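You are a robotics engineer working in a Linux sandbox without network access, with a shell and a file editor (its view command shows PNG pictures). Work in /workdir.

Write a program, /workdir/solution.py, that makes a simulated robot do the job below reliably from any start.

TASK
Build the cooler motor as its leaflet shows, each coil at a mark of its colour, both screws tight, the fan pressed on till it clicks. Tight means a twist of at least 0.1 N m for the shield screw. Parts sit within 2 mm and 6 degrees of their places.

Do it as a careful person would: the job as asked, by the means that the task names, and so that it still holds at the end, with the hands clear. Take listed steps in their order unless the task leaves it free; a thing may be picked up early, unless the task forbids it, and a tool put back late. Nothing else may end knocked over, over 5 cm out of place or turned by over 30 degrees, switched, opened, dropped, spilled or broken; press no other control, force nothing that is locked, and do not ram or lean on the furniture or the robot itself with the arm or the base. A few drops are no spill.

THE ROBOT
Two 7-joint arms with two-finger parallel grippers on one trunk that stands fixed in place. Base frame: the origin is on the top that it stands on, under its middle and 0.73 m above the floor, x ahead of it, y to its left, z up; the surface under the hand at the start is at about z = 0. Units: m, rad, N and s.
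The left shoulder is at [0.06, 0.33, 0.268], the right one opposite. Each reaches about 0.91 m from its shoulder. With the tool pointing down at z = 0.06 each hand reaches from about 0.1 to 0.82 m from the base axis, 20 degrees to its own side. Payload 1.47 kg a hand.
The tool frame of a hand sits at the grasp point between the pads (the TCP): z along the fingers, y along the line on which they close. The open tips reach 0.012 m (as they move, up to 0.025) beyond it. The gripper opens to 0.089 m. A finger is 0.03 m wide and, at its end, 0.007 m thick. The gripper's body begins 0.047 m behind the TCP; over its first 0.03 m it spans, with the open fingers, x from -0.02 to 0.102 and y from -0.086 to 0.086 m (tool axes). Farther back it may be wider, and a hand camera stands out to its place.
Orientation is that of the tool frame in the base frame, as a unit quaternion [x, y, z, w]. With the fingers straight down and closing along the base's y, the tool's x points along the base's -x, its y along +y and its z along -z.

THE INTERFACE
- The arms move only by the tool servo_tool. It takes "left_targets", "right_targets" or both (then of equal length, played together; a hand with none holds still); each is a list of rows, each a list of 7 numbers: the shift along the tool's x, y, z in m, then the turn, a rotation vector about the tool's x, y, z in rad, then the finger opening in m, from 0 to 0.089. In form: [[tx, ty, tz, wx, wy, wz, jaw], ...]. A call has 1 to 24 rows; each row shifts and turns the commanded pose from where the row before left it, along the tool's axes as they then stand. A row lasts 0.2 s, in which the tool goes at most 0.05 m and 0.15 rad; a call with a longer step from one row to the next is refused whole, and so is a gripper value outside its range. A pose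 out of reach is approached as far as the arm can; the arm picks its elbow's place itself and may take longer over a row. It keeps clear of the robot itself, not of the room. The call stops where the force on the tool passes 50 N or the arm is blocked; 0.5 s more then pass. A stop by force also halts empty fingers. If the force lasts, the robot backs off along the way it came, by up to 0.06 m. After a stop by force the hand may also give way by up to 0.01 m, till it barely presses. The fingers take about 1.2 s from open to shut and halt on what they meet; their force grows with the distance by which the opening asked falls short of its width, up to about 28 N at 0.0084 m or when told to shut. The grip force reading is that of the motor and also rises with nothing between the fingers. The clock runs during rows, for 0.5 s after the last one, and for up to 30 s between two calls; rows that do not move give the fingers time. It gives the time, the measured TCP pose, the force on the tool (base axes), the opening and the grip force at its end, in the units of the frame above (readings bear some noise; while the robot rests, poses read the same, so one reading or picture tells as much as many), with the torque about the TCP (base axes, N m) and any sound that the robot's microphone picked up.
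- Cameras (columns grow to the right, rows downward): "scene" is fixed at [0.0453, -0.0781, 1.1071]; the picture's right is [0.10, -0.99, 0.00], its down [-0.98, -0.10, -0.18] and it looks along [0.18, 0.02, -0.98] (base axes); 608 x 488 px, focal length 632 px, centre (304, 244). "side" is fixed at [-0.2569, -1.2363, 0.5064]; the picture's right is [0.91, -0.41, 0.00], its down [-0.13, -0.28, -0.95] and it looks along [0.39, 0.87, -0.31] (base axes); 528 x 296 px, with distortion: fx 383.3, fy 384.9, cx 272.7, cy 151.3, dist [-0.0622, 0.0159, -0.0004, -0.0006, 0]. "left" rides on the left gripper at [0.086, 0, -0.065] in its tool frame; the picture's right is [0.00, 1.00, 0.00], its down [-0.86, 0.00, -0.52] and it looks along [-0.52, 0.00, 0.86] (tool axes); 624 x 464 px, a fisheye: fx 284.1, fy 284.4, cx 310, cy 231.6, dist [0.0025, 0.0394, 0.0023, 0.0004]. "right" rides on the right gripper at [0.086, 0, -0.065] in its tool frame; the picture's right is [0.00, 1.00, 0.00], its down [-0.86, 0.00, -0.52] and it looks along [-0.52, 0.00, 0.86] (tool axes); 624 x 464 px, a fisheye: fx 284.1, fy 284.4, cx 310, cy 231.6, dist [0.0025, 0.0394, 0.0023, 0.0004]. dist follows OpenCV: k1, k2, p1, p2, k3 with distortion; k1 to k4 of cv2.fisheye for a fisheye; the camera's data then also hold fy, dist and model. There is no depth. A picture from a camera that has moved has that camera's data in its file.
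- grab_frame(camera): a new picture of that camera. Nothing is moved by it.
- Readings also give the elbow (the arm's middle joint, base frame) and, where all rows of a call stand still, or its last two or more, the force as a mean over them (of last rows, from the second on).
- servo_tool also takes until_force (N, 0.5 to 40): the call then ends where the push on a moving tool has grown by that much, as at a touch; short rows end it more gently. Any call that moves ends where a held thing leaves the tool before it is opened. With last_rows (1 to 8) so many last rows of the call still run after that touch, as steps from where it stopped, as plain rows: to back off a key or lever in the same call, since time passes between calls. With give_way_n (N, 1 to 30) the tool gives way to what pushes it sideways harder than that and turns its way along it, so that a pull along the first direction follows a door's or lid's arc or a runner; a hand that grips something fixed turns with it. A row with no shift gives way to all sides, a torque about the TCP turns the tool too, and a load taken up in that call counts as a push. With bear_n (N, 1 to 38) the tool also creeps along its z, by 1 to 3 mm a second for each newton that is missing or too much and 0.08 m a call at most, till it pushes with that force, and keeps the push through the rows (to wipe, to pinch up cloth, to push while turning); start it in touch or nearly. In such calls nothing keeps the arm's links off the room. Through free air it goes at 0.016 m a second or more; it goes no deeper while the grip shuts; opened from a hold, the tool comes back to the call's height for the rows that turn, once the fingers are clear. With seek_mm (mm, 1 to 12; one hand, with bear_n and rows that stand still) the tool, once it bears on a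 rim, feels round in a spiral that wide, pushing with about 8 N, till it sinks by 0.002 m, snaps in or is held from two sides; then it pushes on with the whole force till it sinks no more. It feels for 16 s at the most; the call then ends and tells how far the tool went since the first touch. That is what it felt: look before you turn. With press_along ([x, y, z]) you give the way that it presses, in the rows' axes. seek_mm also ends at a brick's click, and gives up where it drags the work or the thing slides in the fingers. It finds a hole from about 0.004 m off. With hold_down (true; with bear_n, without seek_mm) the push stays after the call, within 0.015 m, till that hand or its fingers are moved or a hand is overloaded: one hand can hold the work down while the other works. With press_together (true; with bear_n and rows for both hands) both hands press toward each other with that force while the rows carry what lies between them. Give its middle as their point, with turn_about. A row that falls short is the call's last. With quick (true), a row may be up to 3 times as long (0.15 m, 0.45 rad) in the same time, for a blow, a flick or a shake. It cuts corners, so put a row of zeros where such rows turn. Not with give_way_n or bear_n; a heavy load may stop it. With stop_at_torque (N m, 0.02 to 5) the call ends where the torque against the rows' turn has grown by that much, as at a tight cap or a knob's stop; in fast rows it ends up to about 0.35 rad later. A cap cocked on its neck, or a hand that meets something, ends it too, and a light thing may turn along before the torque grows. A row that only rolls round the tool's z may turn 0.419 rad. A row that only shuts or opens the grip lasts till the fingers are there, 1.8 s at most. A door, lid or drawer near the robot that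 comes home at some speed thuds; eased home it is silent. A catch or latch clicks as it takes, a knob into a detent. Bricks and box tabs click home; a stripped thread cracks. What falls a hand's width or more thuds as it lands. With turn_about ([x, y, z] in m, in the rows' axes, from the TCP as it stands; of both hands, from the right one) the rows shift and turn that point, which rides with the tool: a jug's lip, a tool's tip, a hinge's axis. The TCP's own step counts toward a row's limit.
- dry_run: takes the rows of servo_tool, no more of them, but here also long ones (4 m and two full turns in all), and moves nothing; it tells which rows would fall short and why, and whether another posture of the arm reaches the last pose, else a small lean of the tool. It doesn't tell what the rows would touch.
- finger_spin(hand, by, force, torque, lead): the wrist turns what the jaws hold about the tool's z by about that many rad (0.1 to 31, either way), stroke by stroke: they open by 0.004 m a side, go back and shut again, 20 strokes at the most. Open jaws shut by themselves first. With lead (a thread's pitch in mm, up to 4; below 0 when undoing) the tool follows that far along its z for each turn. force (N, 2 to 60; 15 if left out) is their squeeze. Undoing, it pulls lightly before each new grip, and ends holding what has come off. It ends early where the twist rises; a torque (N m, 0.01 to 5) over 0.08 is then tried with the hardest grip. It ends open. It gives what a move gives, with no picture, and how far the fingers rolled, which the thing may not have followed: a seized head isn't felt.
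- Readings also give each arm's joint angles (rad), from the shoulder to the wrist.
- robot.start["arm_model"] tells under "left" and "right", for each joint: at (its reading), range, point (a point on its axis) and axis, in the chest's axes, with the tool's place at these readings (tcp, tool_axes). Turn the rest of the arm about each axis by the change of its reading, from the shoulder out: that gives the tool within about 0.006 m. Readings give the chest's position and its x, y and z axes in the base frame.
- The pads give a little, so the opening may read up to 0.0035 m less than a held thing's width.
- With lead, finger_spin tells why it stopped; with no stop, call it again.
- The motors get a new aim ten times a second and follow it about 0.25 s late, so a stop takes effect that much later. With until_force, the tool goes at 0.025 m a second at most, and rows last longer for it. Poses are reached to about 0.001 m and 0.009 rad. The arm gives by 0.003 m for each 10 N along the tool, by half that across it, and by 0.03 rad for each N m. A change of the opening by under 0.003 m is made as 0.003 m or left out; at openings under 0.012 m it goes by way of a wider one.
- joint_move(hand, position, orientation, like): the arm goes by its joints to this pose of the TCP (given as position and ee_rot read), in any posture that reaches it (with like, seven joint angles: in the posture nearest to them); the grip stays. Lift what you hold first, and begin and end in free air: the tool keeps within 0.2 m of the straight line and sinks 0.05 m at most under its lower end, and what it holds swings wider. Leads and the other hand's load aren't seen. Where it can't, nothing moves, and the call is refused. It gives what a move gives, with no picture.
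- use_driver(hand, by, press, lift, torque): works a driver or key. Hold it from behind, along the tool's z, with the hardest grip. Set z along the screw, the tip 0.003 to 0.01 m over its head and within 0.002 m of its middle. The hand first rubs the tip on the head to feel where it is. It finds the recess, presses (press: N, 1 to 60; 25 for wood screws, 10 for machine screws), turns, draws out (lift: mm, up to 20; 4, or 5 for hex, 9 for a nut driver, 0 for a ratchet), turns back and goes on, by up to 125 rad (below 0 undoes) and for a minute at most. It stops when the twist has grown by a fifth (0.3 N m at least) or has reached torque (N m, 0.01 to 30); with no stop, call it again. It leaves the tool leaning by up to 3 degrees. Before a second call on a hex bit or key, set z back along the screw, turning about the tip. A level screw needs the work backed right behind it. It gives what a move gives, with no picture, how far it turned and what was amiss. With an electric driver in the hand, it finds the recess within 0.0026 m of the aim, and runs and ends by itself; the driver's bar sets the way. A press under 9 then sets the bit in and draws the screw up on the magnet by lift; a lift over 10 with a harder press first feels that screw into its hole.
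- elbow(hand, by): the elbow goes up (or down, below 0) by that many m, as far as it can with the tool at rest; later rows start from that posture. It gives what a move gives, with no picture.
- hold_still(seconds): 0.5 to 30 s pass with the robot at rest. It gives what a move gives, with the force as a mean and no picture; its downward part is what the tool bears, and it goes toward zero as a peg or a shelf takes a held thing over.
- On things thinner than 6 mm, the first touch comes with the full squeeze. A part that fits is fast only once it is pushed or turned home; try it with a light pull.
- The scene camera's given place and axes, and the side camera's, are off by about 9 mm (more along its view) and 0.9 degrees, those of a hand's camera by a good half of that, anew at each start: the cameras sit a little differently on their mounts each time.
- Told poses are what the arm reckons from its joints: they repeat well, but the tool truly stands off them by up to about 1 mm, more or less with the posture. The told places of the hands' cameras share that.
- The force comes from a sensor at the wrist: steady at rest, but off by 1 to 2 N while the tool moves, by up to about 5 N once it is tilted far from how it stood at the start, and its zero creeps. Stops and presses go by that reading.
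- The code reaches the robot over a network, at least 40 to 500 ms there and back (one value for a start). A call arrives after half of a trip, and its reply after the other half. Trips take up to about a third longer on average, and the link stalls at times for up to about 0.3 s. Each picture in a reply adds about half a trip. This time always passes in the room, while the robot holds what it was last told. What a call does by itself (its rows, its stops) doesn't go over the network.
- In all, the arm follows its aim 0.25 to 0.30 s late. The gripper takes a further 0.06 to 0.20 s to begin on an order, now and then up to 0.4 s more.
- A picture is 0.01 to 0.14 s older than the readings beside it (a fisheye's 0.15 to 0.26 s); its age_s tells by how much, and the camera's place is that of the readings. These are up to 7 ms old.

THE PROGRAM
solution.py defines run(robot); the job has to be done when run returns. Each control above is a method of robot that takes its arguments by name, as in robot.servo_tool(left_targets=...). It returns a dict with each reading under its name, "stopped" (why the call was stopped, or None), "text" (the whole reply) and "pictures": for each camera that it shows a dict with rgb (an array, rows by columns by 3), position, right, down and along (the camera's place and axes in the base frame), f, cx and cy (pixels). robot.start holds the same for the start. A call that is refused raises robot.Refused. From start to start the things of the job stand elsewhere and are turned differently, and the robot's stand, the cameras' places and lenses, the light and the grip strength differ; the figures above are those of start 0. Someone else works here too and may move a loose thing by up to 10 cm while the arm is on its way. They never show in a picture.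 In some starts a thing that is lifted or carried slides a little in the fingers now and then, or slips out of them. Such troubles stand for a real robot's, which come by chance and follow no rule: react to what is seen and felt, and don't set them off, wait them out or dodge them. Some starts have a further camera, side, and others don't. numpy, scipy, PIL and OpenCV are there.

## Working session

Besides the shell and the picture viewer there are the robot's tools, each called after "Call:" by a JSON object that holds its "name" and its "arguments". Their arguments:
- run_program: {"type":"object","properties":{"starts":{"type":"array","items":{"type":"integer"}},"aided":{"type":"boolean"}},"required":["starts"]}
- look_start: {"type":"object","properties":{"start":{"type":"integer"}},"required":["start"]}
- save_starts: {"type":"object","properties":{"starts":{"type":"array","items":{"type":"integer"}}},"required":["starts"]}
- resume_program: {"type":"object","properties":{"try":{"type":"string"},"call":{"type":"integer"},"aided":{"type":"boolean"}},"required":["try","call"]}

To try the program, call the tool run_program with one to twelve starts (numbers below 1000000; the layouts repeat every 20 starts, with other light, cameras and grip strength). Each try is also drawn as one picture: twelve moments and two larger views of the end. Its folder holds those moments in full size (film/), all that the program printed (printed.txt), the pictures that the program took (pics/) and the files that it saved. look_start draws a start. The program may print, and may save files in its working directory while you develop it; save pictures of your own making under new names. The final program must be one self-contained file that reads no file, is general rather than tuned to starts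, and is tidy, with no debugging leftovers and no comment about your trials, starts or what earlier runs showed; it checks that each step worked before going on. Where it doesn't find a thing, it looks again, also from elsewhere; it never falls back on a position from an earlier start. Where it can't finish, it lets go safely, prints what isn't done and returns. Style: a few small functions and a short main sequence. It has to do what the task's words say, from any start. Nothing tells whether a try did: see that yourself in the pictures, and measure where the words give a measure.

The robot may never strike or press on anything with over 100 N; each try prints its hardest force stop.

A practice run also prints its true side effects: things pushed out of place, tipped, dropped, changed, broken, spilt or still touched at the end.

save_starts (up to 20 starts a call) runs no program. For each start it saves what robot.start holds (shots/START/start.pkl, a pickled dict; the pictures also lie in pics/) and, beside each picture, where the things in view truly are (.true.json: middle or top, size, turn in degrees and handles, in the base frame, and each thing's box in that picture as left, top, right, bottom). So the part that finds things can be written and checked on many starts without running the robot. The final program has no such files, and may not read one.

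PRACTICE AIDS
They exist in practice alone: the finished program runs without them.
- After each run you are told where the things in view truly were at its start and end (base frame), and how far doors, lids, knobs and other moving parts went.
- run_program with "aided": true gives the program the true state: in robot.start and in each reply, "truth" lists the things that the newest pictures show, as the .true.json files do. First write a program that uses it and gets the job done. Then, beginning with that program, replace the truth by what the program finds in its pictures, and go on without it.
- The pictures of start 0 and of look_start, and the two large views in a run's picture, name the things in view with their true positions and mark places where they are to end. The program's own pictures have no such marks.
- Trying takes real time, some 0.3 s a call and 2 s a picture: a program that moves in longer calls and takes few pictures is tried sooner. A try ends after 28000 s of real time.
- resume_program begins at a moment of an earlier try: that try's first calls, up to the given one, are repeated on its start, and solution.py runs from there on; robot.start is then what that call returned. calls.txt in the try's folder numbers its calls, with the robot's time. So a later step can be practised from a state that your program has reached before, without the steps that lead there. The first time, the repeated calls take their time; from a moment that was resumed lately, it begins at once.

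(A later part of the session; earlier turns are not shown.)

```bash
cd /workdir; cat src/a_geometry.py src/b_things.py src/c_vision.py
```

```text
"""Builds the cooler motor of the leaflet with two arms and their hand cameras."""
from contextlib import suppress
from dataclasses import dataclass
from functools import lru_cache
from itertools import islice, product

import cv2
import numpy as np
from scipy.optimize import least_squares
from scipy.spatial import ConvexHull
from scipy.spatial.transform import Rotation

MM, DOWN = 0.001, np.array([0, 0, -1.0])


# ---------------------------------------------------------------- poses (4 x 4) and solids

def pose(axes=np.eye(3), place=(0, 0, 0)):
    matrix = np.eye(4)
    matrix[:3, :3], matrix[:3, 3] = axes, place
    return matrix


def shift(x=0.0, y=0.0, z=0.0):
    return pose(place=(x, y, z))


def turn(axis, degrees):
    return pose(Rotation.from_euler(axis, degrees, degrees=True).as_matrix())


def inverse(at):
    return pose(at[:3, :3].T, -at[:3, :3].T @ at[:3, 3])


def carried(at, points):
    return np.asarray(points) @ at[:3, :3].T + at[:3, 3]


def nudged(at, step):
    """The pose moved by step[:3] and turned about its own origin by step[3:], in base axes."""
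    return pose(Rotation.from_rotvec(step[3:]).as_matrix() @ at[:3, :3], at[:3, 3] + step[:3])


def step_between(start, end):
    return np.r_[end[:3, 3] - start[:3, 3], Rotation.from_matrix(end[:3, :3] @ start[:3, :3].T).as_rotvec()]


def length(vector):
    return float(np.linalg.norm(vector))


def unit(vector):
    return vector / np.linalg.norm(vector, axis=-1, keepdims=True)


def heading(vector):
    return float(np.degrees(np.arctan2(vector[1], vector[0])))


def apart(first, second):
    """The level distance between two poses."""
    return length(first[:2, 3] - second[:2, 3])


class Solid:
    """A convex body of one colour, from its corners in mm."""

    def __init__(self, corners, colour, smooth=False):
        self.corners, self.colour, self.smooth = np.array(corners, float) * MM, colour, smooth
        planes = np.unique(ConvexHull(self.corners).equations.round(6), axis=0).astype(np.float32)
        self.normals, self.offsets = planes[:, :3], planes[:, 3]
        self.centre = self.corners.mean(0)
        self.radius = np.linalg.norm(self.corners - self.centre, axis=1).max()
        axis = np.abs(self.normals).argmax(1)
        self.sides = 2 * axis + (self.normals[np.arange(len(axis)), axis] > 0)
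        if smooth:
            self.sides[axis < 2] = 0

    def placed(self, at):
        return Solid(carried(at, self.corners) / MM, self.colour, self.smooth)


def rod(colour, z, radius, top_radius=None, x=0.0, y=0.0):
    """An upright cylinder or cone."""
    count = 16 if radius < 10 else 24 if radius < 30 else 48
    angles = np.arange(count) * 2 * np.pi / count
    return Solid([(x + r * np.cos(a), y + r * np.sin(a), height) for a in angles
                  for r, height in zip((radius, top_radius or radius), z)], colour, smooth=True)


def slab(colour, x, y, z, far_y=None):
    """A box, whose width may change along x."""
    return Solid([(a, b, c) for a, ys in zip(x, (y, far_y or y)) for b in ys for c in z], colour)


def prism(colour, outline, z):
    return Solid([(x, y, height) for x, y in outline for height in z], colour)


def tube(start, end, radius):
    """A cylinder round the line between two points in m, reaching a little past both."""
    axes = Rotation.align_vectors([end - start], [(0, 0, 1)])[0].as_matrix()
    return rod("any", (-0.6 * radius, length(end - start) / MM + 0.6 * radius), radius).placed(pose(axes, start))


def both(half):
    return -half, half


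def cast(solids, at, eye, rays):
    """For each unit ray: the distance to the first face met, and that face's number (-1 for none)."""
    eye, rays = carried(inverse(at), eye), (rays @ at[:3, :3]).astype(np.float32)
    depth, face = np.full(len(rays), np.inf, np.float32), np.full(len(rays), -1)
    for solid, number in zip(solids, np.cumsum([0] + [len(solid.sides) for solid in solids])):
        towards = (solid.centre - eye).astype(np.float32)
        near = np.flatnonzero(towards @ towards - (rays @ towards) ** 2 < solid.radius ** 2)
        slope = solid.normals @ rays[near].T
        reach = -(solid.offsets + solid.normals @ eye.astype(np.float32))[:, None] / (slope + 1e-12)
        entering = np.where(slope < 0, reach, -np.inf)
        first = entering.max(0)
        hit = (first > 0) & (first < np.where(slope > 0, reach, np.inf).min(0)) & (first < depth[near])
        depth[near[hit]] = first[hit]
        face[near[hit]] = number + entering[:, hit].argmax(0)
    return depth, face


def clearance(solids, at, points, enough=0.03):
    """How far the points keep off the solids, up to `enough`; below 0 where one is inside."""
    points, least = carried(inverse(at), points), enough
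    for solid in solids:
        near = points[np.linalg.norm(points - solid.centre, axis=1) < solid.radius + least]
        if len(near):
            least = min(least, float((near @ solid.normals.T + solid.offsets).max(1).min()))
    return least


def skin(solids, spacing):
    """Points all over the solids' surfaces."""
    points = []
    for solid in solids:
        for a, b, c in solid.corners[ConvexHull(solid.corners).simplices]:
            count = int(max(length(b - a), length(c - a), length(c - b)) / spacing) + 2
            u, v = np.mgrid[:count, :count].reshape(2, -1, 1) / (count - 1)
            points.append((a + u * (b - a) + v * (c - a))[(u + v)[:, 0] < 1.001])
    points = np.concatenate(points)
    return points[np.unique((points / spacing * 1.5).round(), axis=0, return_index=True)[1]]


def finger_reach(gap):
    """How far the fingertips stand beyond the TCP at this opening."""
    return float(np.interp(gap, [0.026, 0.036, 0.05, 0.07, 0.089], [0.025, 0.0244, 0.0226, 0.0186, 0.0124]))


@lru_cache(maxsize=None)
def gripper(gap_mm):
    """The gripper in its tool frame: two tips, two fingers, two links, body, box, wrist, camera."""
    half, tip = gap_mm / 2, finger_reach(gap_mm * MM) / MM
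    sides = (1, -1)
    return ([slab("tool", both(15), (s * half, s * (half + 7)), (tip - 11, tip)) for s in sides]
            + [slab("tool", both(15), (s * half, s * (half + 12.5)), (tip - 47, tip - 11)) for s in sides]
            + [Solid([(x, s * y, z) for x in both(13) for y, z in (
                (half + 2, tip - 40), (half + 22, tip - 33), (50 + 0.38 * gap_mm, -42),
                (50 + 0.38 * gap_mm, -68), (8, -68))], "tool") for s in sides]
            + [Solid([(s * x, y, z) for s in sides for y in both(52)
                      for x, z in ((22, -47), (35, -62), (35, -155))], "tool"),
               slab("tool", (-52, -30), both(18), (-112, -75)),
               rod("tool", (-250, -155), 46),
               slab("tool", (30, 108), both(18), (-110, -47))])


@lru_cache(maxsize=None)
def gripper_skin(gap_mm):
    solids = gripper(gap_mm)
    return np.concatenate([skin(solids[:4], 0.004), skin(solids[4:], 0.012)])


# ---------------------------------------------------------------- the things of the job (sizes in mm)

@dataclass(eq=False)
class Kind:
    """A shape about its own middle, the ways it can rest (a tilt, and turns to try), the turns that leave it
    looking the same, its telltale colour and the size of the spot that has it, and how many of it there are."""
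    name: str
    solids: list
    stances: list = ()
    twins: list = (np.eye(4),)
    key: str = "any"
    spot: float = 8
    count: int = 1

    def __post_init__(self):
        self.corners = np.concatenate([solid.corners for solid in self.solids])
        self.radius = np.linalg.norm(self.corners, axis=1).max()
        self.skins = [skin([solid], 0.03) if solid.radius > 0.06 else solid.corners for solid in self.solids]
        self.normals = np.concatenate([solid.normals for solid in self.solids])
        faces = [(solid.colour, side) for solid in self.solids for side in solid.sides]
        self.colours = np.array([colour for colour, _ in faces] + ["none"])
        self.regions = np.array([faces.index(face) for face in faces] + [-1])

    def foot(self, at):
        return carried(at, self.corners)[:, 2].min()

    def resting(self, at, floor=0.0):
        """The pose, lowered or raised till the shape stands on a floor of that height."""
        return shift(z=floor - self.foot(at)) @ at

    def poses(self, place, floor=0.0, stance=0):
        tilt, angles = self.stances[stance]
        return [self.resting(shift(*place) @ turn("z", angle) @ tilt, floor) for angle in angles]

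    def nearest_twin(self, at, wanted):
        return max((at @ twin for twin in self.twins), key=lambda twin: (twin * wanted)[:3, :3].sum())


def ring(colour, radius, half, bore, bore_colour="hole"):
    return [rod(colour, both(half), radius), rod(bore_colour, both(half + 0.02), bore)]


def coil(tape):
    return [slab("iron", (-12.7, -9.6), both(7.5), both(12)),
            slab("white", (-9.5, -8.1), both(9.7), both(17.5)),
            slab("copper", (-8.1, 7.3), both(9.4), both(18.8), both(12.4)),
            slab(tape, (-5.6, 4.9), both(10.5), both(20), both(12.9)),
            slab("iron", (7.3, 13.3), both(2.9), both(12), both(5.1))]


def around(solid, angles):
    return [solid.placed(turn("z", angle)) for angle in angles]


def turns(step, span=360):
    return range(0, span, step)


def twins(step, flips=(0,)):
    return [turn("z", angle) @ turn("x", flip) for angle in turns(step) for flip in flips]


UPRIGHT, LYING = np.eye(4), turn("y", 90)
RING_STANCES, RING_TWINS = [(UPRIGHT, [0]), (LYING, turns(20, 180))], twins(15, (0, 180))
COIL_STANCES = [(UPRIGHT, turns(15)), (turn("x", 90) @ turn("z", -12.9), turns(15)), (turn("y", -90), turns(15, 180))]
MARK_RADIUS, MARK_HEIGHT, LUG_RADIUS, COIL_RADIUS, PEG_HEIGHT = 0.0527, 0.0422, 0.066, 0.035, 0.014

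WASHER = Kind("washer", ring("blue", 13, 1, 7.7, "any"), RING_STANCES[:1], RING_TWINS, "blue")
BEARING = Kind("bearing", [rod("steel", both(4), 13), rod("seal", both(4.01), 11), rod("steel", both(4.02), 6.8),
                           rod("hole", both(4.03), 5.2)], RING_STANCES, RING_TWINS, "seal", 7, 2)
RED_COIL = Kind("red coil", coil("red"), COIL_STANCES, twins(360, (0, 180)), "red", 8, 4)
YELLOW_COIL = Kind("yellow coil", coil("yellow"), COIL_STANCES, twins(360, (0, 180)), "yellow", 8, 4)
ROTOR = Kind("rotor", [rod("grey", (-34.2, -5.2), 22), rod("steel", (-42.2, 26.8), 5), rod("steel", (26.8, 42.2), 4)],
             [(UPRIGHT, [0]), (turn("y", 28), turns(20)), (LYING, turns(15))], twins(15), "grey", 12)
SPACER = Kind("spacer", ring("brass", 8, 4.5, 5.2, "any"), RING_STANCES, RING_TWINS, "brass", 5)
SHIELD = Kind("shield", [rod("teal", (-13, 0), 56), rod("teal", (0, 5), 56, 19), rod("teal", (5, 13), 19),
                         rod("hole", (13, 13.02), 6)]
              + [solid for y in both(66) for solid in (rod("teal", (-13, -5), 7.5, y=y),
                                                       rod("any", (-5, -4.98), 3.4, y=y))]
              + [slab("teal", both(5), both(66), (-13, -5.05))], [(UPRIGHT, turns(6, 180))], twins(180), "teal", 30)
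SCREW = Kind("screw", [rod("screw", (8, 12), 5.5), rod("screw", (-12, 8), 3)],
             [(turn("y", 81), turns(20)), (turn("y", 180), [0])], twins(15), "screw", 5, 2)
SLINGER = Kind("slinger", ring("black", 13, 3, 4, "any"), RING_STANCES, RING_TWINS, "black")
FAN = Kind("fan", [rod("cream", both(10), 12), rod("any", both(10.02), 4.2)]
           + around(prism("cream", [(x, s * y) for x, y in ((11, 4.5), (33, 12), (42, 6.5)) for s in (1, -1)], (-6, -3)),
                    turns(60)),
           [(UPRIGHT, turns(10, 60))], twins(60), "cream", 20)
DRIVER = Kind("driver", [rod("red", (-102, -96), 10, 14.5), rod("red", (-96, -85), 14.5, 16), rod("black", (-85, -50), 16),
                         rod("black", (-50, -23), 16, 12.5), rod("red", (-23, 0), 12.5), rod("any", (0, 99), 3),
                         rod("any", (99, 102), 3, 0.8)],
              [(turn("y", 93.7), turns(6))], twins(90), "black", 12)
HOUSING = Kind("housing", [rod("teal", (-21, -16), 55)] + [rod("teal", both(21), 7.5, y=y) for y in both(66)]
               + around(slab("teal", (13.6, 50), both(5.7), (-16, -11), both(20.8)), turns(45))
               + [solid for s in (1, -1) for solid in around(prism("stator", [
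                   (43.5, s * 3.9), (43.5, s * 18), (50.8, s * 21), (53.1, s * 14.4), (54.5, s * 7.7)], (-11, 21)), turns(45))]
               + around(slab("stator", (49, 54.8), both(7.7), (-11, 21)), turns(45))
               + around(slab("red", (50.3, 54.8), both(6.1), (21, 21.2)), turns(90))
               + around(slab("yellow", (50.3, 54.8), both(6.1), (21, 21.2)), (45, 135, 225, 315)),
               [(UPRIGHT, turns(6, 180))], twins(180), "teal", 25)
BLOCK = Kind("block", [slab("brown", both(25), both(75), both(7.5)), slab("any", both(11), both(97), (-7.5, -3))],
             [(UPRIGHT, turns(6, 180))], twins(180), "brown", 25)
RAIL = Kind("rail", [slab("brown", both(17.5), both(85), both(4)), slab("any", both(11), both(107), (-4, 0.5)),
                     slab("brown", both(9), both(71), (4, 10))], [(UPRIGHT, turns(6, 180))], twins(180), "brown", 25)
LEAFLET = Kind("leaflet", [Solid([(x, y, z) for y in both(210) for x, z in ((-97, -132), (97, -132), (58, 133))],
                                 "card"), slab("any", both(105), both(215), (-132, -131))], [(UPRIGHT, range(-40, 41, 4))], key="card", spot=80)
BIT = Kind("driver's bit", [rod("any", (57, 99), 3), rod("any", (99, 102), 3, 1.2)])
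POST = Kind("post", [rod("any", (0, 45), 52), slab("any", (-40, 62), both(30), (45, 125)), rod("any", (125, 600), 22)])
COLUMN = Kind("arm's column", [rod("any", (0, 12), 65), rod("any", (12, 300), 50),
                               rod("any", (0, 40), 35, x=-75)])


@dataclass(eq=False)
class Thing:
    kind: Kind
    at: np.ndarray
    score: float = 0.0
    fitted: bool = False  # a part of the motor by now
    tried: tuple = ()  # tool poses from which it was reached for

    @property
    def place(self):
        return self.at[:3, 3]

    @property
    def top(self):
        return carried(self.at, self.kind.corners)[:, 2].max()


# ---------------------------------------------------------------- seeing

class View:
    """A picture of a hand's fisheye camera; `offset` is how the camera truly sits on its mount,
    `links` are the solids of the arms that may be in the way."""

    def __init__(self, picture, tool, gap, offset, links=()):
        self.picture, self.tool, self.offset = picture, tool, offset
        self.told = told_pose(picture)
        self.rgb = picture["rgb"].astype(np.float32)
        self.focal, self.middle = np.array([picture["f"], picture["fy"]]), np.array([picture["cx"], picture["cy"]])
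        rows, columns = self.rgb.shape[:2]
        rays = self.rays(np.dstack(np.meshgrid(np.arange(columns), np.arange(rows)))[::2, ::2]).reshape(-1, 3)
        free = cast(gripper(round(gap / MM))[:-1], tool, self.eye, rays)[1] < 0
        free &= cast(links, np.eye(4), self.eye, rays)[1] < 0
        free &= rays @ self.camera[:3, 2] > np.cos(LENS_ANGLE)
        small = self.rgb[::2, ::2]
        self.free = cv2.resize(cv2.erode(free.reshape(small.shape[:2]).astype(np.uint8), np.ones((5, 5))),
                               (columns, rows), interpolation=cv2.INTER_NEAREST)
        self.wood = wood_colour(small.reshape(-1, 3)[free & (rays[:, 2] < -0.4)])
        self.tint = tints(self.rgb, self.wood)
        self.votes = lru_cache(maxsize=None)(lambda colour: votes(self.tint, colour) * self.free)

    @property
    def camera(self):
        return self.told @ nudged(np.eye(4), self.offset)

    @property
    def eye(self):
        return self.camera[:3, 3]

    def _bent(self, angle):
        return angle * np.polyval([*self.picture["dist"][::-1], 1], angle ** 2)

    def project(self, points):
        local = carried(inverse(self.camera), points)
        side = np.hypot(local[..., 0], local[..., 1]) + 1e-12
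        scale = self._bent(np.arctan2(side, local[..., 2])) / side
        return self.middle + self.focal * local[..., :2] * scale[..., None]

    def rays(self, pixels):
        flat = (pixels - self.middle) / self.focal
        side, angles = np.linalg.norm(flat, axis=-1, keepdims=True) + 1e-12, np.linspace(0, 1.6, 400)
        angle = np.interp(side, self._bent(angles), angles)
        return np.concatenate([flat / side * np.sin(angle), np.cos(angle)], -1) @ self.camera[:3, :3].T

    def pixels(self, points):
        """Where rows of points appear, in the form that `picked` takes."""
        return self.project(points).astype(np.float32)

    def unexplained(self, things):
        """The free part of the picture that none of these things covers."""
        free = self.free.copy()
        for thing in things:
            if unit(thing.place - self.eye) @ self.camera[:3, 2] > 0.3 - 3 * thing.kind.radius:
                for points in thing.kind.skins:
                    hull = cv2.convexHull(self.project(carried(thing.at, points)).round().astype(np.int32))
                    cv2.polylines(cv2.fillConvexPoly(free, hull, 0), [hull], True, 0, 4)
        return free

    def shows(self, points):
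        """Whether the gripper and the picture's rim leave these points visible."""
        return picked(self.free, self.pixels(np.atleast_2d(points)[None]))[0] > 0


def picked(image, pixels):
    return cv2.remap(image, pixels, None, cv2.INTER_LINEAR)


LENS_ANGLE = 1.08


def told_pose(picture):
    axes = np.array([picture["right"], picture["down"], picture["along"]]).T
    return pose(Rotation.from_matrix(axes).as_matrix(), picture["position"])


def tints(rgb, wood):
    """Colours as compared with the bench's wood: redness, blueness and brightness, all as logarithms."""
    logs = np.log(np.maximum(rgb, 0) / wood + 0.06)
    return np.stack([logs[..., 0] - logs[..., 1], logs[..., 2] - logs[..., 1], logs.mean(-1)], -1)


TINTS = {  # the mean of the three, and their spread
    "wood": (0.01, 0.0, -0.15, 0.035, 0.035, 0.45), "red": (0.9, 0.12, -0.55, 0.3, 0.12, 0.45),
    "yellow": (0.0, -0.75, 0.0, 0.12, 0.25, 0.4), "copper": (0.35, -0.25, -0.7, 0.3, 0.35, 0.55),
    "white": (-0.05, 0.14, 0.2, 0.08, 0.09, 0.35), "iron": (-0.04, 0.16, -0.7, 0.07, 0.09, 0.35),
    "black": (-0.08, 0.18, -1.0, 0.06, 0.08, 0.3), "hole": (0.0, 0.0, -1.4, 0.3, 0.3, 0.5),
    "blue": (-0.1, 0.45, -1.0, 0.12, 0.09, 0.6), "seal": (0.45, 0.21, -0.3, 0.25, 0.07, 0.4),
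    "steel": (-0.06, 0.23, 0.2, 0.1, 0.07, 0.45), "grey": (-0.13, 0.22, 0.0, 0.04, 0.06, 0.35),
    "brass": (0.06, -0.2, -0.3, 0.09, 0.18, 0.6), "teal": (-0.54, 0.15, -0.4, 0.13, 0.06, 0.45),
    "screw": (-0.06, 0.14, -0.6, 0.06, 0.08, 0.5), "cream": (-0.12, 0.17, 0.45, 0.04, 0.05, 0.22),
    "brown": (0.3, -0.16, -0.55, 0.06, 0.07, 0.3), "stator": (-0.14, 0.24, -0.3, 0.06, 0.05, 0.35),
    "card": (-0.14, 0.21, 0.5, 0.05, 0.06, 0.22)}
STRONG = ("red", "yellow", "teal", "brown", "brass")  # these keep their hue on upright faces; the others mirror the bench


def votes(tint, colour):
    """From -1 to 1: how much more these tints look like that colour than like the bench or anything else."""
    def likelihood(name):
        mean, spread = np.float32(TINTS[name]).reshape(2, 3)
        return -0.5 * (((tint - mean) / spread) ** 2).sum(-1) - np.log(spread).sum()
    rival = np.maximum(likelihood("wood"), likelihood("brown") if colour == "brass" else -np.inf)
    vote = np.tanh((likelihood(colour) - np.logaddexp(rival, 0.0)) / 3)
    return cv2.morphologyEx(vote, cv2.MORPH_CLOSE, np.ones((21, 21))) if colour == "card" else vote  # over its drawings


def wood_colour(colours):
    """The bench's colour, from pixels of which many show it."""
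    red, green, blue = colours.T
    wood = (red > 0.95 * green) & (red < 1.7 * green) & (blue < 0.9 * red) & (blue > 0.45 * green) & (green > 45)
    return np.median(colours[wood] if wood.sum() > 200 else colours, axis=0) + 1e-3


class Patch:
    """A square part of a view, as a pinhole camera would see it that looks straight at a point."""

    def __init__(self, view, centre, radius, size):
        self.eye, self.size = view.eye, size
        along = unit(centre - self.eye)
        right = unit(np.cross(along, view.camera[:3, :3] @ (0.4, 0.9, 0)))
        self.axes = np.array([right, np.cross(along, right), along])
        self.focal = size / 2 * length(centre - self.eye) / radius
        self.rays = self.ray(np.dstack(np.meshgrid(np.arange(size), np.arange(size))))
        pixels = view.pixels(self.eye + self.rays)
        self.rgb, self.free = picked(view.rgb, pixels), picked(view.free, pixels) > 0
        self.wood = view.wood
        self.blur = max(0.6, 0.9 * self.focal / view.focal[0])

    def ray(self, pixels):
        flat = (np.asarray(pixels) - (self.size - 1) / 2) / self.focal
        return unit(flat @ self.axes[:2] + self.axes[2])

    def draw(self, solids, at):
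        depth, face = cast(solids, at, self.eye, self.rays.reshape(-1, 3))
        return depth.reshape(self.free.shape), face.reshape(self.free.shape)

    def nearest(self, things):
        """The distance, pixel by pixel, to the nearest of these things."""
        depths = [self.draw(thing.kind.solids, thing.at)[0] for thing in things]
        return np.min([np.full(self.free.shape, np.inf)] + depths, axis=0)


def blurred(image, sigma):
    return cv2.GaussianBlur(image.astype(np.float32), (0, 0), sigma)


def outline_terms(patch, kind, at, hidden, softness):
    """Least-squares terms that pull the borders of the drawn faces onto those of the picture, and how much
    of the picture's detail these borders explain."""
    depth, face = patch.draw(kind.solids, at)
    face, depth = kind.regions[face], np.minimum(depth, 9)
    free = patch.free & ~(hidden < np.where(face < 0, length(at[:3, 3] - patch.eye), depth))
    image = np.sqrt(np.maximum(patch.rgb, 0) / patch.wood)
    sigma = np.hypot(patch.blur, softness)
    drawn, slopes = np.zeros_like(image), np.zeros((2, *image.shape), np.float32)
    for number in np.unique(face):
        soft = blurred(face == number, sigma)
        weight = ((face == number) * free * blurred(face == number, patch.blur) ** 6)[..., None]
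        local = blurred(np.dstack([image * weight, weight]), 3 * patch.blur + softness)
        mean = (image * weight).sum((0, 1)) / (weight.sum() + 1e-9)
        colour = (local[..., :3] + 1e-4 * mean) / (local[..., 3:] + 1e-4)
        drawn += soft[..., None] * colour
        slopes += np.array(np.gradient(soft))[::-1, ..., None] * colour
    error = (blurred(image, softness) if softness else image) - drawn
    width = np.ones((2 * int(2 * sigma) + 1,) * 2, np.uint8)
    depth = cv2.erode(depth, width)
    used = (depth < 9) & (cv2.erode(free.astype(np.uint8), width) > 0) & (np.abs(slopes).sum((0, 3)) > 0.005)
    seen = patch.rays[used] * depth[used, None]
    local = seen @ patch.axes.T
    flow = patch.focal / local[:, 2, None, None] * (patch.axes[:2] - (local[:, :2] / local[:, 2:])[..., None] * patch.axes[2])
    flow = np.concatenate([flow, np.cross((seen + patch.eye - at[:3, 3])[:, None], flow)], -1)
    jacobian = -np.einsum("dnc,ndk->nck", slopes[:, used], flow)
    left, whole = (0.003 + (rest[used] ** 2).sum(1) for rest in (error, image - blurred(image, 3 * sigma)))
    weight = 1 / left / (4 * sigma ** 2)
    return (np.einsum("n,nck,ncl->kl", weight, jacobian, jacobian),
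            np.einsum("n,nck,nc->k", weight, jacobian, error[used]), np.log(whole / left).sum() / sigma ** 2)


def refine(kind, at, views, freedom, hiding=(), axes=np.eye(3)):
    """The pose at which the shape best fits the views, and how much of their detail it explains. `freedom` is the
    expected error along and about `axes` (mm, degrees); `hiding` are things that may stand in the way."""
    spread = np.kron(np.eye(2), axes) * np.r_[np.array(freedom[:3]) * MM, np.radians(freedom[3:])]
    size = int(np.clip(2 * kind.radius / 0.0005, 80, 220))
    patches = [Patch(view, at[:3, 3], 1.1 * kind.radius + 0.005, size) for view in views]
    hidden, total = [patch.nearest(hiding) for patch in patches], np.zeros(6)
    for softness in (2.5, 2.5, 1.5, 1.5, 0.7, 0, 0, 0):
        terms = [outline_terms(patch, kind, nudged(at, spread @ total), depth, softness)
                 for patch, depth in zip(patches, hidden)]
        normal, pull, explained = (sum(column) for column in zip(*terms))
        total += 1.3 * np.linalg.solve(spread.T @ normal @ spread + np.eye(6), spread.T @ pull - total)
    return nudged(at, spread @ total), explained


class Judge:
    """Scores poses of a shape near one place by the colours that a view has there: the shape's own colours on
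    it, and round it the bare bench, or at least not more of the shape's colour."""

    def __init__(self, kind, view, place, hiding):
        self.kind, self.view = kind, view
        self.patch = Patch(view, place, 1.25 * kind.radius + 0.005, 44)
        self.hidden = self.patch.nearest(hiding)

    def tally(self, at, shifts):
        """For each shift of the pose: the votes on the shape, their number, those round it, and their number."""
        kind, view, patch = self.kind, self.view, self.patch
        depth, face = patch.draw(kind.solids, at)
        upward = np.r_[kind.normals @ at[2, :3] > 0.35, False]
        colours = np.where(upward | np.isin(kind.colours, STRONG), kind.colours, "any")[face]
        depth = np.minimum(depth, 9)
        blur = 2 * int(min(1.5 * patch.blur, 3)) + 1
        rim = cv2.erode(depth, np.ones((blur, blur))) == 9
        depth = np.where(face < 0, cv2.erode(depth, np.ones((blur + 4, blur + 4))), depth)
        colours[face < 0] = "any"
        colours[rim] = np.where(np.isinf(self.hidden) & (kind is not LEAFLET), "wood", "rim")[rim]
        asked = (depth < 9) & (depth < self.hidden + 0.001) & (colours != "any")
        sums = np.zeros((4, len(shifts)))
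        if asked.any():
            points = patch.eye + patch.rays[asked] * depth[asked, None]
            still, along_x, along_y = view.pixels(points + np.array([[[0, 0, 0]], [[MM, 0, 0]], [[0, MM, 0]]]))
            pixels = still + np.tensordot(np.float32(shifts[:, :2] / MM), [along_x - still, along_y - still], 1)
            for colour in set(colours[asked]):
                these, row = np.ascontiguousarray(pixels[:, colours[asked] == colour]), 2 * (colour in ("wood", "rim"))
                sums[row + 1] += picked(view.free, these).sum(1)
                if colour != "rim":
                    sums[row] += picked(view.votes(colour), these).sum(1) * (0.4 if row else 1)
                if row:
                    sums[row] -= 0.6 * np.maximum(picked(view.votes(kind.key), these), 0).sum(1)
        return sums


def level_shifts(reach, count):
    return np.array([(x, y, 0) for x in np.linspace(-reach, reach, count) for y in np.linspace(-reach, reach, count)])


def likeness(kind, at, views, hiding=()):
    """Up to 1: how well the views agree that the shape is there; 0 if they hardly show it."""
    sums = sum(Judge(kind, view, at[:3, 3], hiding).tally(at, np.zeros((1, 3))) for view in views)[:, 0]
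    return float(sums[0] / (sums[1] + 10) + sums[2] / (sums[3] + 10))


def best_poses(kind, poses, views, reach, hiding=()):
    """These poses, each moved level by up to `reach` to where the views vote most for it: the best few."""
    def ranked(candidates, shifts):
        judges = [Judge(kind, view, candidates[0][:3, 3], hiding) for view in views]
        totals = [sum(judge.tally(at, shifts) for judge in judges)[::2].sum(0) for at in candidates]
        return [(total.max(), shift(*shifts[total.argmax()]) @ at) for total, at in zip(totals, candidates)]

    step = min(0.2 * kind.radius, 0.8 * kind.spot * MM)
    rough = sorted(ranked(poses, level_shifts(reach, 2 * int(reach / step) + 3)), key=lambda pair: -pair[0])
    fine = [ranked([at], level_shifts(step, 7))[0] for _, at in rough[:6]]
    return [at for _, at in sorted(fine, key=lambda pair: -pair[0])]


def hints(kind, views, area, hiding):
    """Places within the area (x from, to; y from, to) that have the kind's telltale colour and bare bench
    nearby, best first."""
    spacing = max(0.002, kind.spot * MM / 5)
    height = 0.5 * kind.poses((0, 0, 0))[0][2, 3] + 0.006
    x, y = np.meshgrid(np.arange(*area[0], spacing), np.arange(*area[1], spacing))
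    grid, sums = np.dstack([x, y, np.full(x.shape, height)]), np.zeros((3, *x.shape))
    for view in views:
        rows = np.abs(y[:, 0] - view.eye[1]) < 0.25 + view.eye[2] / 2
        if not rows.any():
            continue
        pixels = view.pixels(grid[rows])
        weight = picked(view.unexplained(hiding), pixels) * (0.09 / ((grid[rows] - view.eye) ** 2).sum(2)) ** 3
        sums[:, rows] += weight * np.array([np.maximum(picked(view.votes(kind.key), pixels), 0),
                                            picked(view.votes("wood"), pixels) > -0.2, np.ones(weight.shape)])
    colour, wood = sums[:2] / (sums[2] + 0.02)
    sigma = kind.spot * MM / spacing
    spots = blurred(colour, sigma) - 0.7 * blurred(colour, 2.5 * sigma)
    peaks = (spots == cv2.dilate(spots, np.ones((5, 5)))) & (spots > 0.04)
    peaks &= blurred(wood, (0.02 + kind.radius / 2) / spacing) > 0.1
    return grid[peaks][np.argsort(-spots[peaks])]
```

```bash
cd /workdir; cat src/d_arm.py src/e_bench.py
```

```text
# ---------------------------------------------------------------- the arms

OPEN, SPARE, LONGEST_STRETCH = 0.089, 0.007, 0.635


class Trouble(Exception):
    """A step did not go as planned and has to be tried anew."""


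def tool_down(place, camera_heading, pitch=0.0):
    """Fingers down, the camera on the side of that heading; pitch swings the fingers toward the camera's side."""
    return shift(*place) @ turn("z", camera_heading) @ turn("x", 180) @ turn("y", pitch)


class Arm:
    """One arm: `tool` is where it stands, `aim` where it was told to, `grasp` the held thing's pose in the tool."""

    def __init__(self, robot, side):
        self.robot, self.side = robot, side
        model, chest = robot.start["arm_model"][side], np.array(robot.start["chest position"])
        self.zero, self.limits = np.array(model["at"]), np.array(model["range"])
        self.axes, self.pivots = unit(np.array(model["axis"])), np.array(model["point"]) + chest
        self.zero_tool = pose(Rotation.from_matrix(np.array(model["tool_axes"]).T).as_matrix(), model["tcp"] + chest)
        self.base = self.pivots[0] * (1, 1, 0)
        self.offset, self.held, self.grasp, self.parked, self.mounts = np.zeros(6), None, None, False, []
        self.read(robot.start)
        self.aim, self.jaw = self.tool, OPEN

    def read(self, reply):
        self.tool = pose(Rotation.from_quat(reply[f"{self.side}_ee_rot"]).as_matrix(), reply[f"{self.side}_position"])
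        self.gap, self.angles = reply[f"{self.side}_finger_gap"], np.array(reply[f"{self.side}_joint angles"])
        if self.held:
            self.held.at = self.tool @ self.grasp
            if self.gap < 0.003 or "left the tool" in (reply["stopped"] or ""):
                lost, self.held, self.aim = self.held, None, self.tool
                lost.score = 0.0
                raise Trouble(f"the {lost.kind.name} slipped out")
        return reply

    def view(self, picture, links):
        """The view for a picture just taken; the camera's told place is steadier than the tool's."""
        self.mounts.append(inverse(self.tool) @ told_pose(picture))
        mount = np.mean(self.mounts, axis=0)
        self.mount = pose(Rotation.from_matrix(mount[:3, :3]).as_matrix(), mount[:3, 3])
        return View(picture, told_pose(picture) @ inverse(self.mount), self.gap, self.offset, links)

    def outline(self):
        """Points of the gripper and its load, in the tool frame."""
        hand = gripper_skin(round(max(self.gap, self.jaw) / MM))
        return np.r_[hand, carried(self.grasp, self.held.kind.corners)] if self.held else hand

    def links(self, with_hand):
        pivots = self.chain(self.angles[None])[1][0]
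        line = [self.base, pivots[1], pivots[3], pivots[4]]
        hand = [tube(pivots[4], self.tool[:3, 3], 110)] if with_hand else []
        return [tube(a, b, radius) for a, b, radius in zip(line, line[1:], (52, 65, 65))] + hand

    def chain(self, angles):
        """For rows of joint angles: the tool poses, a point on each joint's axis, and these axes."""
        at, pivots, axes = np.tile(np.eye(4), (len(angles), 1, 1)), [], []
        for pivot, axis, change in zip(self.pivots, self.axes, (angles - self.zero).T):
            pivots.append(at[:, :3, :3] @ pivot + at[:, :3, 3])
            axes.append(at[:, :3, :3] @ axis)
            joint = np.tile(np.eye(4), (len(angles), 1, 1))
            joint[:, :3, :3] = Rotation.from_rotvec(change[:, None] * axis).as_matrix()
            joint[:, :3, 3] = pivot - joint[:, :3, :3] @ pivot
            at = at @ joint
        return at @ self.zero_tool, np.stack(pivots, 1), np.stack(axes, 1)

    def postures(self, tools):
        """Joint angles for each tool pose, and how awkward they are (infinite where out of reach)."""
        tools = np.array(tools)
        wrists = tools[:, :3, 3] - 0.25 * tools[:, :3, 2] - self.base
        angles = np.tile([0, 0.2, 0, 1.4, 0, 1.2, 0], (len(tools), 1))
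        angles[:, 0] = np.arctan2(wrists[:, 1], wrists[:, 0]) * self.axes[0, 2]
        at, _, axes = self.chain(angles)
        angles[:, 6] = np.arctan2((np.cross(at[:, :3, 0], tools[:, :3, 0]) * axes[:, 6]).sum(1),
                                  (at[:, :3, 0] * tools[:, :3, 0]).sum(1))
        ease, bounded = np.array([1, 1, 0.15, 1, 1, 1, 1]), [1, 3, 5]
        for _ in range(25):
            at, pivots, axes = self.chain(angles)
            turning = Rotation.from_matrix(tools[:, :3, :3] @ at[:, :3, :3].transpose(0, 2, 1)).as_rotvec()
            error = np.c_[tools[:, :3, 3] - at[:, :3, 3], 0.3 * turning]
            rates = np.concatenate([np.cross(axes, at[:, None, :3, 3] - pivots), 0.3 * axes], 2) * ease[:, None]
            step = (rates @ np.linalg.solve(rates.transpose(0, 2, 1) @ rates + 1e-4 * np.eye(6), error[..., None]))[..., 0]
            angles += ease * step / np.maximum(1, 2 * np.abs(step).max(1, keepdims=True))
            angles[:, bounded] = np.clip(angles[:, bounded], *(self.limits[bounded] + (0.08, -0.08)).T)
        angles = (angles + np.pi) % (2 * np.pi) - np.pi
        spare = np.minimum(angles - self.limits[:, 0], self.limits[:, 1] - angles)
        stretch = np.linalg.norm(pivots[:, 4] - pivots[:, 1], axis=1)
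        cost = (np.abs(angles[:, 2]) + 0.3 * np.abs(angles[:, 4]) + 3 * np.maximum(0.4 - spare, 0).sum(1)
                + 30 * np.maximum(stretch - 0.6, 0) + 0.05 * np.abs(angles[:, 6]))
        reached = (np.linalg.norm(error, axis=1) < 0.001) & (spare.min(1) > 0.07) & (stretch < LONGEST_STRETCH)
        return angles, np.where(reached, cost, np.inf)

    def short_of(self, tool):
        return length(step_between(self.tool, tool) * (1, 1, 1, 0.1, 0.1, 0.1))

    def jump(self, tool, angles):
        """Goes there by the joints; False if the robot finds no way."""
        try:
            self.read(self.robot.joint_move(
                hand=self.side, position=tool[:3, 3].tolist(), like=np.clip(angles, *self.limits.T).tolist(),
                orientation=Rotation.from_matrix(tool[:3, :3]).as_quat().tolist()))
        except self.robot.Refused:
            return False
        arrived = self.short_of(tool) < 0.004
        self.aim, self.parked = tool if arrived else self.tool, False
        return arrived

    def rows(self, rows, **options):
        targets = [[*map(float, row), float(self.jaw)] for row in rows]
        return self.read(self.robot.servo_tool(**{f"{self.side}_targets": targets}, **options))

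    def feel(self, tool, force=3, pace=0.002):
        """Goes there in a straight line at `pace` m a row till it meets that force; gives the way left."""
        whole = step_between(self.aim, tool)
        count = int(max(length(whole[:3]) / pace, length(whole[3:]) / 0.14)) + 1
        way = [nudged(self.aim, whole * index / count) for index in range(count + 1)]
        for first in range(0, count, 24):
            part = way[first:first + 25]
            stopped = self.rows([step_between(np.eye(4), inverse(a) @ b) for a, b in zip(part, part[1:])],
                                **{"until_force": force} if force else {})["stopped"]
            self.aim = part[-1]
            if stopped:
                along = unit(whole[:3] + 1e-9)
                on_line = shift(*along * (along @ (self.tool - self.aim)[:3, 3])) @ self.aim
                self.aim = on_line if "row's line" in stopped else self.tool
                break
        return self.short_of(tool)

    def slide(self, tool, force=None):
        """Goes there in a straight line that should be free."""
        if self.feel(tool, force, pace=0.025) > 0.004:
            raise Trouble(f"the {self.side} hand was held up")

    def rise(self, height):
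        self.feel(shift(z=height) @ self.aim, force=None, pace=0.02)

    def grip(self, opening):
        if opening != self.jaw:
            self.jaw = min(opening, OPEN)
            self.rows([np.zeros(6)])

    def release(self):
        self.held = None
        self.grip(self.gap + SPARE + 0.001)

    def bear(self, way, force, **options):
        """Presses along a way in base axes."""
        reply = self.rows([np.zeros(6)] * 8, bear_n=force, press_along=(way @ self.tool[:3, :3]).tolist(), **options)
        self.aim = self.tool
        return reply


# ---------------------------------------------------------------- what is known of the bench

KINDS = (LEAFLET, HOUSING, SHIELD, BLOCK, DRIVER, FAN, RED_COIL, YELLOW_COIL, ROTOR, BEARING, WASHER, RAIL, SPACER,
         SLINGER, SCREW)
SURE = 0.25  # the likeness from which a thing counts as seen
DEBUG = False


def best_views(views, place, radius, count):
    """The views that show most of what lies round a place, from nearest by."""
    def poorness(view):
        shown = view.shows(place + level_shifts(0.6 * radius, 3)).mean()
        return (length(view.eye - place) ** 2 + 4 * radius ** 2) / (view.eye[2] * shown ** 2 + 1e-9)
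    return [view for view in sorted(views, key=poorness)[:count] if poorness(view) < 100]


def square(place, reach):
    return [(middle - reach, middle + reach) for middle in place[:2]]


class Bench:
    """The arms and the things seen so far. A thing with a score of 0 has gone from its place."""

    def __init__(self, robot):
        self.robot, self.arms = robot, [Arm(robot, side) for side in ("left", "right")]
        self.stands = [Thing(POST, np.eye(4), 1)] + [Thing(COLUMN, shift(*arm.base), 1) for arm in self.arms]
        self.things, self.mistakes, self.area = [], [], ((-0.02, 0.72), (-0.6, 0.3))
        self.marks = {RED_COIL: [], YELLOW_COIL: []}

    def other(self, arm):
        return self.arms[1 - self.arms.index(arm)]

    def look(self, arm, reply=None):
        reply = reply or self.robot.grab_frame(camera=arm.side)
        load = [solid.placed(arm.held.at) for solid in arm.held.kind.solids] if arm.held else []
        return arm.view(reply["pictures"][arm.side], load + arm.links(False) + self.other(arm).links(True))

    def of(self, kind):
        return [thing for thing in self.things if thing.kind is kind]

    def near(self, place, reach, but=None):
        return [thing for thing in self.stands + self.things
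                if thing is not but and thing.score and length(thing.place[:2] - place[:2]) < thing.kind.radius + reach]

    def room(self, tool, points, but=None):
        """How far these points of the tool keep off all things."""
        points = carried(tool, points)
        return min([0.03] + [clearance(thing.kind.solids, thing.at, points) for thing in self.near(tool[:3, 3], 0.25, but)])

    def floors(self, kind, place):
        """The heights on which a thing of that kind could rest about there."""
        supports = [thing for thing in self.near(place, 0.01) if thing.fitted or thing.kind in (RAIL, BLOCK)]
        if kind.radius > 0.03 or not supports:
            return {0.0, PEG_HEIGHT} if kind in (WASHER, BEARING) and not self.of(RAIL) else {0.0}
        rays = unit(level_shifts(0.005, 3) - (0, 0, 1))
        depths = [cast(thing.kind.solids, thing.at, place * (1, 1, 0) + (0, 0, 1), rays)[0] for thing in supports]
        return set(np.maximum(1 - np.min(depths, axis=0), 0).round(3).tolist())

    def locate(self, kind, views, place, reach, but=None):
        """The likeliest thing of that kind near a place, if any. Colours tell where it is, edges how it lies."""
        views = best_views(views, place, kind.radius, 3)
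        hiding, guesses, found = self.near(place, 0.08, but), [], []
        for floor, stance in product(self.floors(kind, place) if views else (), range(len(kind.stances))):
            poses = best_poses(kind, kind.poses(place, floor, stance), views[:2], reach, hiding)
            unlike = [at for at in poses if length(step_between(poses[0], at)[3:]) > 0.7]
            guesses += [(likeness(kind, at, views[:2], hiding), at) for at in [poses[0], *unlike[:1]]]
        guesses.sort(key=lambda guess: -guess[0])
        for score, at in guesses[:4]:
            if score > max(0.3 * SURE, guesses[0][0] - 0.25):
                tilt = 0.01 if abs(at[2, 2]) > 0.99 else 2
                for _ in range(3 if kind.radius > 0.1 else 1):
                    at, explained = refine(kind, at, views[:2], (4, 4, 0.1, tilt, tilt, 10), hiding)
                thing = Thing(kind, at, likeness(kind, at, views, hiding))
                found.append((max(explained, 1) * (thing.score + 0.2), thing))
                if DEBUG: print("      ", kind.name, at[:3, 3].round(3), round(heading(at[:3, 0])), at[2].round(1)[:3], round(score, 2), round(thing.score, 2), round(explained))
        return max(found, key=lambda pair: pair[0], default=(0, None))[1]

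    def taken(self, kind, place):
        """Whether a known thing is at that place."""
        return any(clearance(thing.kind.solids, thing.at, place[None]) < 0
                   or (thing.kind.key == kind.key and length(thing.place - place) < 0.8 * kind.radius)
                   for thing in self.near(place, 0.05))

    def search(self, kinds, views, area, on_top=False):
        """Adds what the views show of the things that are not yet known; with `on_top`, also on other things."""
        for kind in kinds:
            missing = kind.count - len(self.of(kind))
            if not missing:
                continue
            hiding = [thing for thing in self.near(np.zeros(3), np.inf)
                      if not (thing.kind is RAIL and kind in (WASHER, BEARING))
                      and not (on_top and thing.kind in (RAIL, BLOCK, HOUSING, SHIELD))]
            places, found = hints(kind, views, area, hiding), []
            for place in places[:missing + 9]:
                if sum(thing.score > 2 * SURE for thing in found) < missing:
                    thing = self.locate(kind, views, place, 0.075 if kind is DRIVER else 0.5 * kind.radius)
                    if thing and all(apart(thing.at, other.at) > 0.003 for other in found):
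                        thing.score *= 0.6 ** sum(old.kind is kind and apart(old.at, thing.at) < 0.01 for old in self.mistakes)
                        found.append(thing)
            note(kind.name, len(places), [(*t.place[:2].round(3).tolist(), round(t.score, 2)) for t in found])
            for thing in sorted(found, key=lambda thing: -thing.score):
                inside = all(low < value < high for value, (low, high) in zip(thing.place, area))
                if inside and thing.score > SURE and len(self.of(kind)) < kind.count and not self.taken(kind, thing.place):
                    self.things.append(thing)

    def track(self, thing, views, freedom):
        """The thing's pose in these views, or None where the newest does not show it about there."""
        kind, hiding = thing.kind, self.near(thing.place, 0.12, thing)
        at = refine(kind, thing.at, views, freedom, hiding)[0]
        voted = best_poses(kind, [at], views[-1:], 0.015, hiding)[0]
        scores = [likeness(kind, guess, views[-1:], hiding) for guess in (at, voted)]
        note("track", kind.name, np.round(scores, 2), (step_between(thing.at, at) * (1e3, 1e3, 1e3, 57, 57, 57)).round(1),
             round(apart(at, voted) * 1e3, 1))
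        return at if scores[0] > 0.4 * SURE and (apart(at, voted) < 0.004 or scores[0] > 0.85 * scores[1]) else None

    def confirm(self, thing, views):
        """Measures a loose thing afresh from near by."""
        found = self.locate(thing.kind, views, thing.place, 0.012, thing)
        hiding = self.near(thing.place, 0.08, thing)
        if not found or found.score < 0.8 * SURE or likeness(thing.kind, found.at, views[-1:], hiding) < 0.4 * SURE:
            self.lose(thing)
            raise Trouble(f"the {thing.kind.name} is not where it was")
        at = thing.kind.nearest_twin(found.at, thing.at)
        step, thing.at, thing.score = step_between(thing.at, at), at, found.score
        note("confirm", thing.kind.name, round(found.score, 2), (step * (1e3, 1e3, 1e3, 57, 57, 57)).round(1))
        if length(step[3:]) > 0.4:
            raise Trouble(f"the {thing.kind.name} lies otherwise than it seemed")

    def lose(self, thing):
        thing.score, thing.fitted = 0.0, False
        self.mistakes.append(Thing(thing.kind, thing.at))

    def part(self, kind):
        return next((thing for thing in self.of(kind) if thing.fitted), None)

    @property
    def lead(self):
        """The part by which the motor is best seen."""
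        return self.part(SHIELD) or self.part(HOUSING)

    @property
    def motor(self):
        """The motor's pose on the bench's top."""
        return shift(z=-self.lead.place[2]) @ self.lead.at

    def track_motor(self, views):
        """Follows the motor, which stands loose."""
        lead = self.lead
        at = self.track(lead, views, (2, 2, 1 if len(views) > 1 else 0.1, 0.01, 0.01, 3))
        moved = at is None
        if moved:
            at = self.whereabouts(lead, views[-1:])
        change = shift(z=lead.place[2] - at[2, 3]) @ at @ inverse(lead.at)
        for thing in self.things:
            if thing.fitted:
                thing.at = change @ thing.at
        if moved:
            raise Trouble("the motor is not where it was")

    def whereabouts(self, lead, views):
        """The pose of the motor's leading part after the motor has been moved."""
        hiding = [thing for thing in self.near(lead.place, 0.25) if not thing.fitted]
        poses = [lead.at @ turn("z", angle) for angle in range(-90, 90, 6)]
        at = best_poses(lead.kind, poses, views, 0.11, hiding)[0]
        at = refine(lead.kind, at, views, (4, 4, 0.1, 0.01, 0.01, 8), hiding)[0]
        return at if likeness(lead.kind, at, views, hiding) > 0.5 * SURE else lead.at


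def note(*words):
    print("   ", *words)
```

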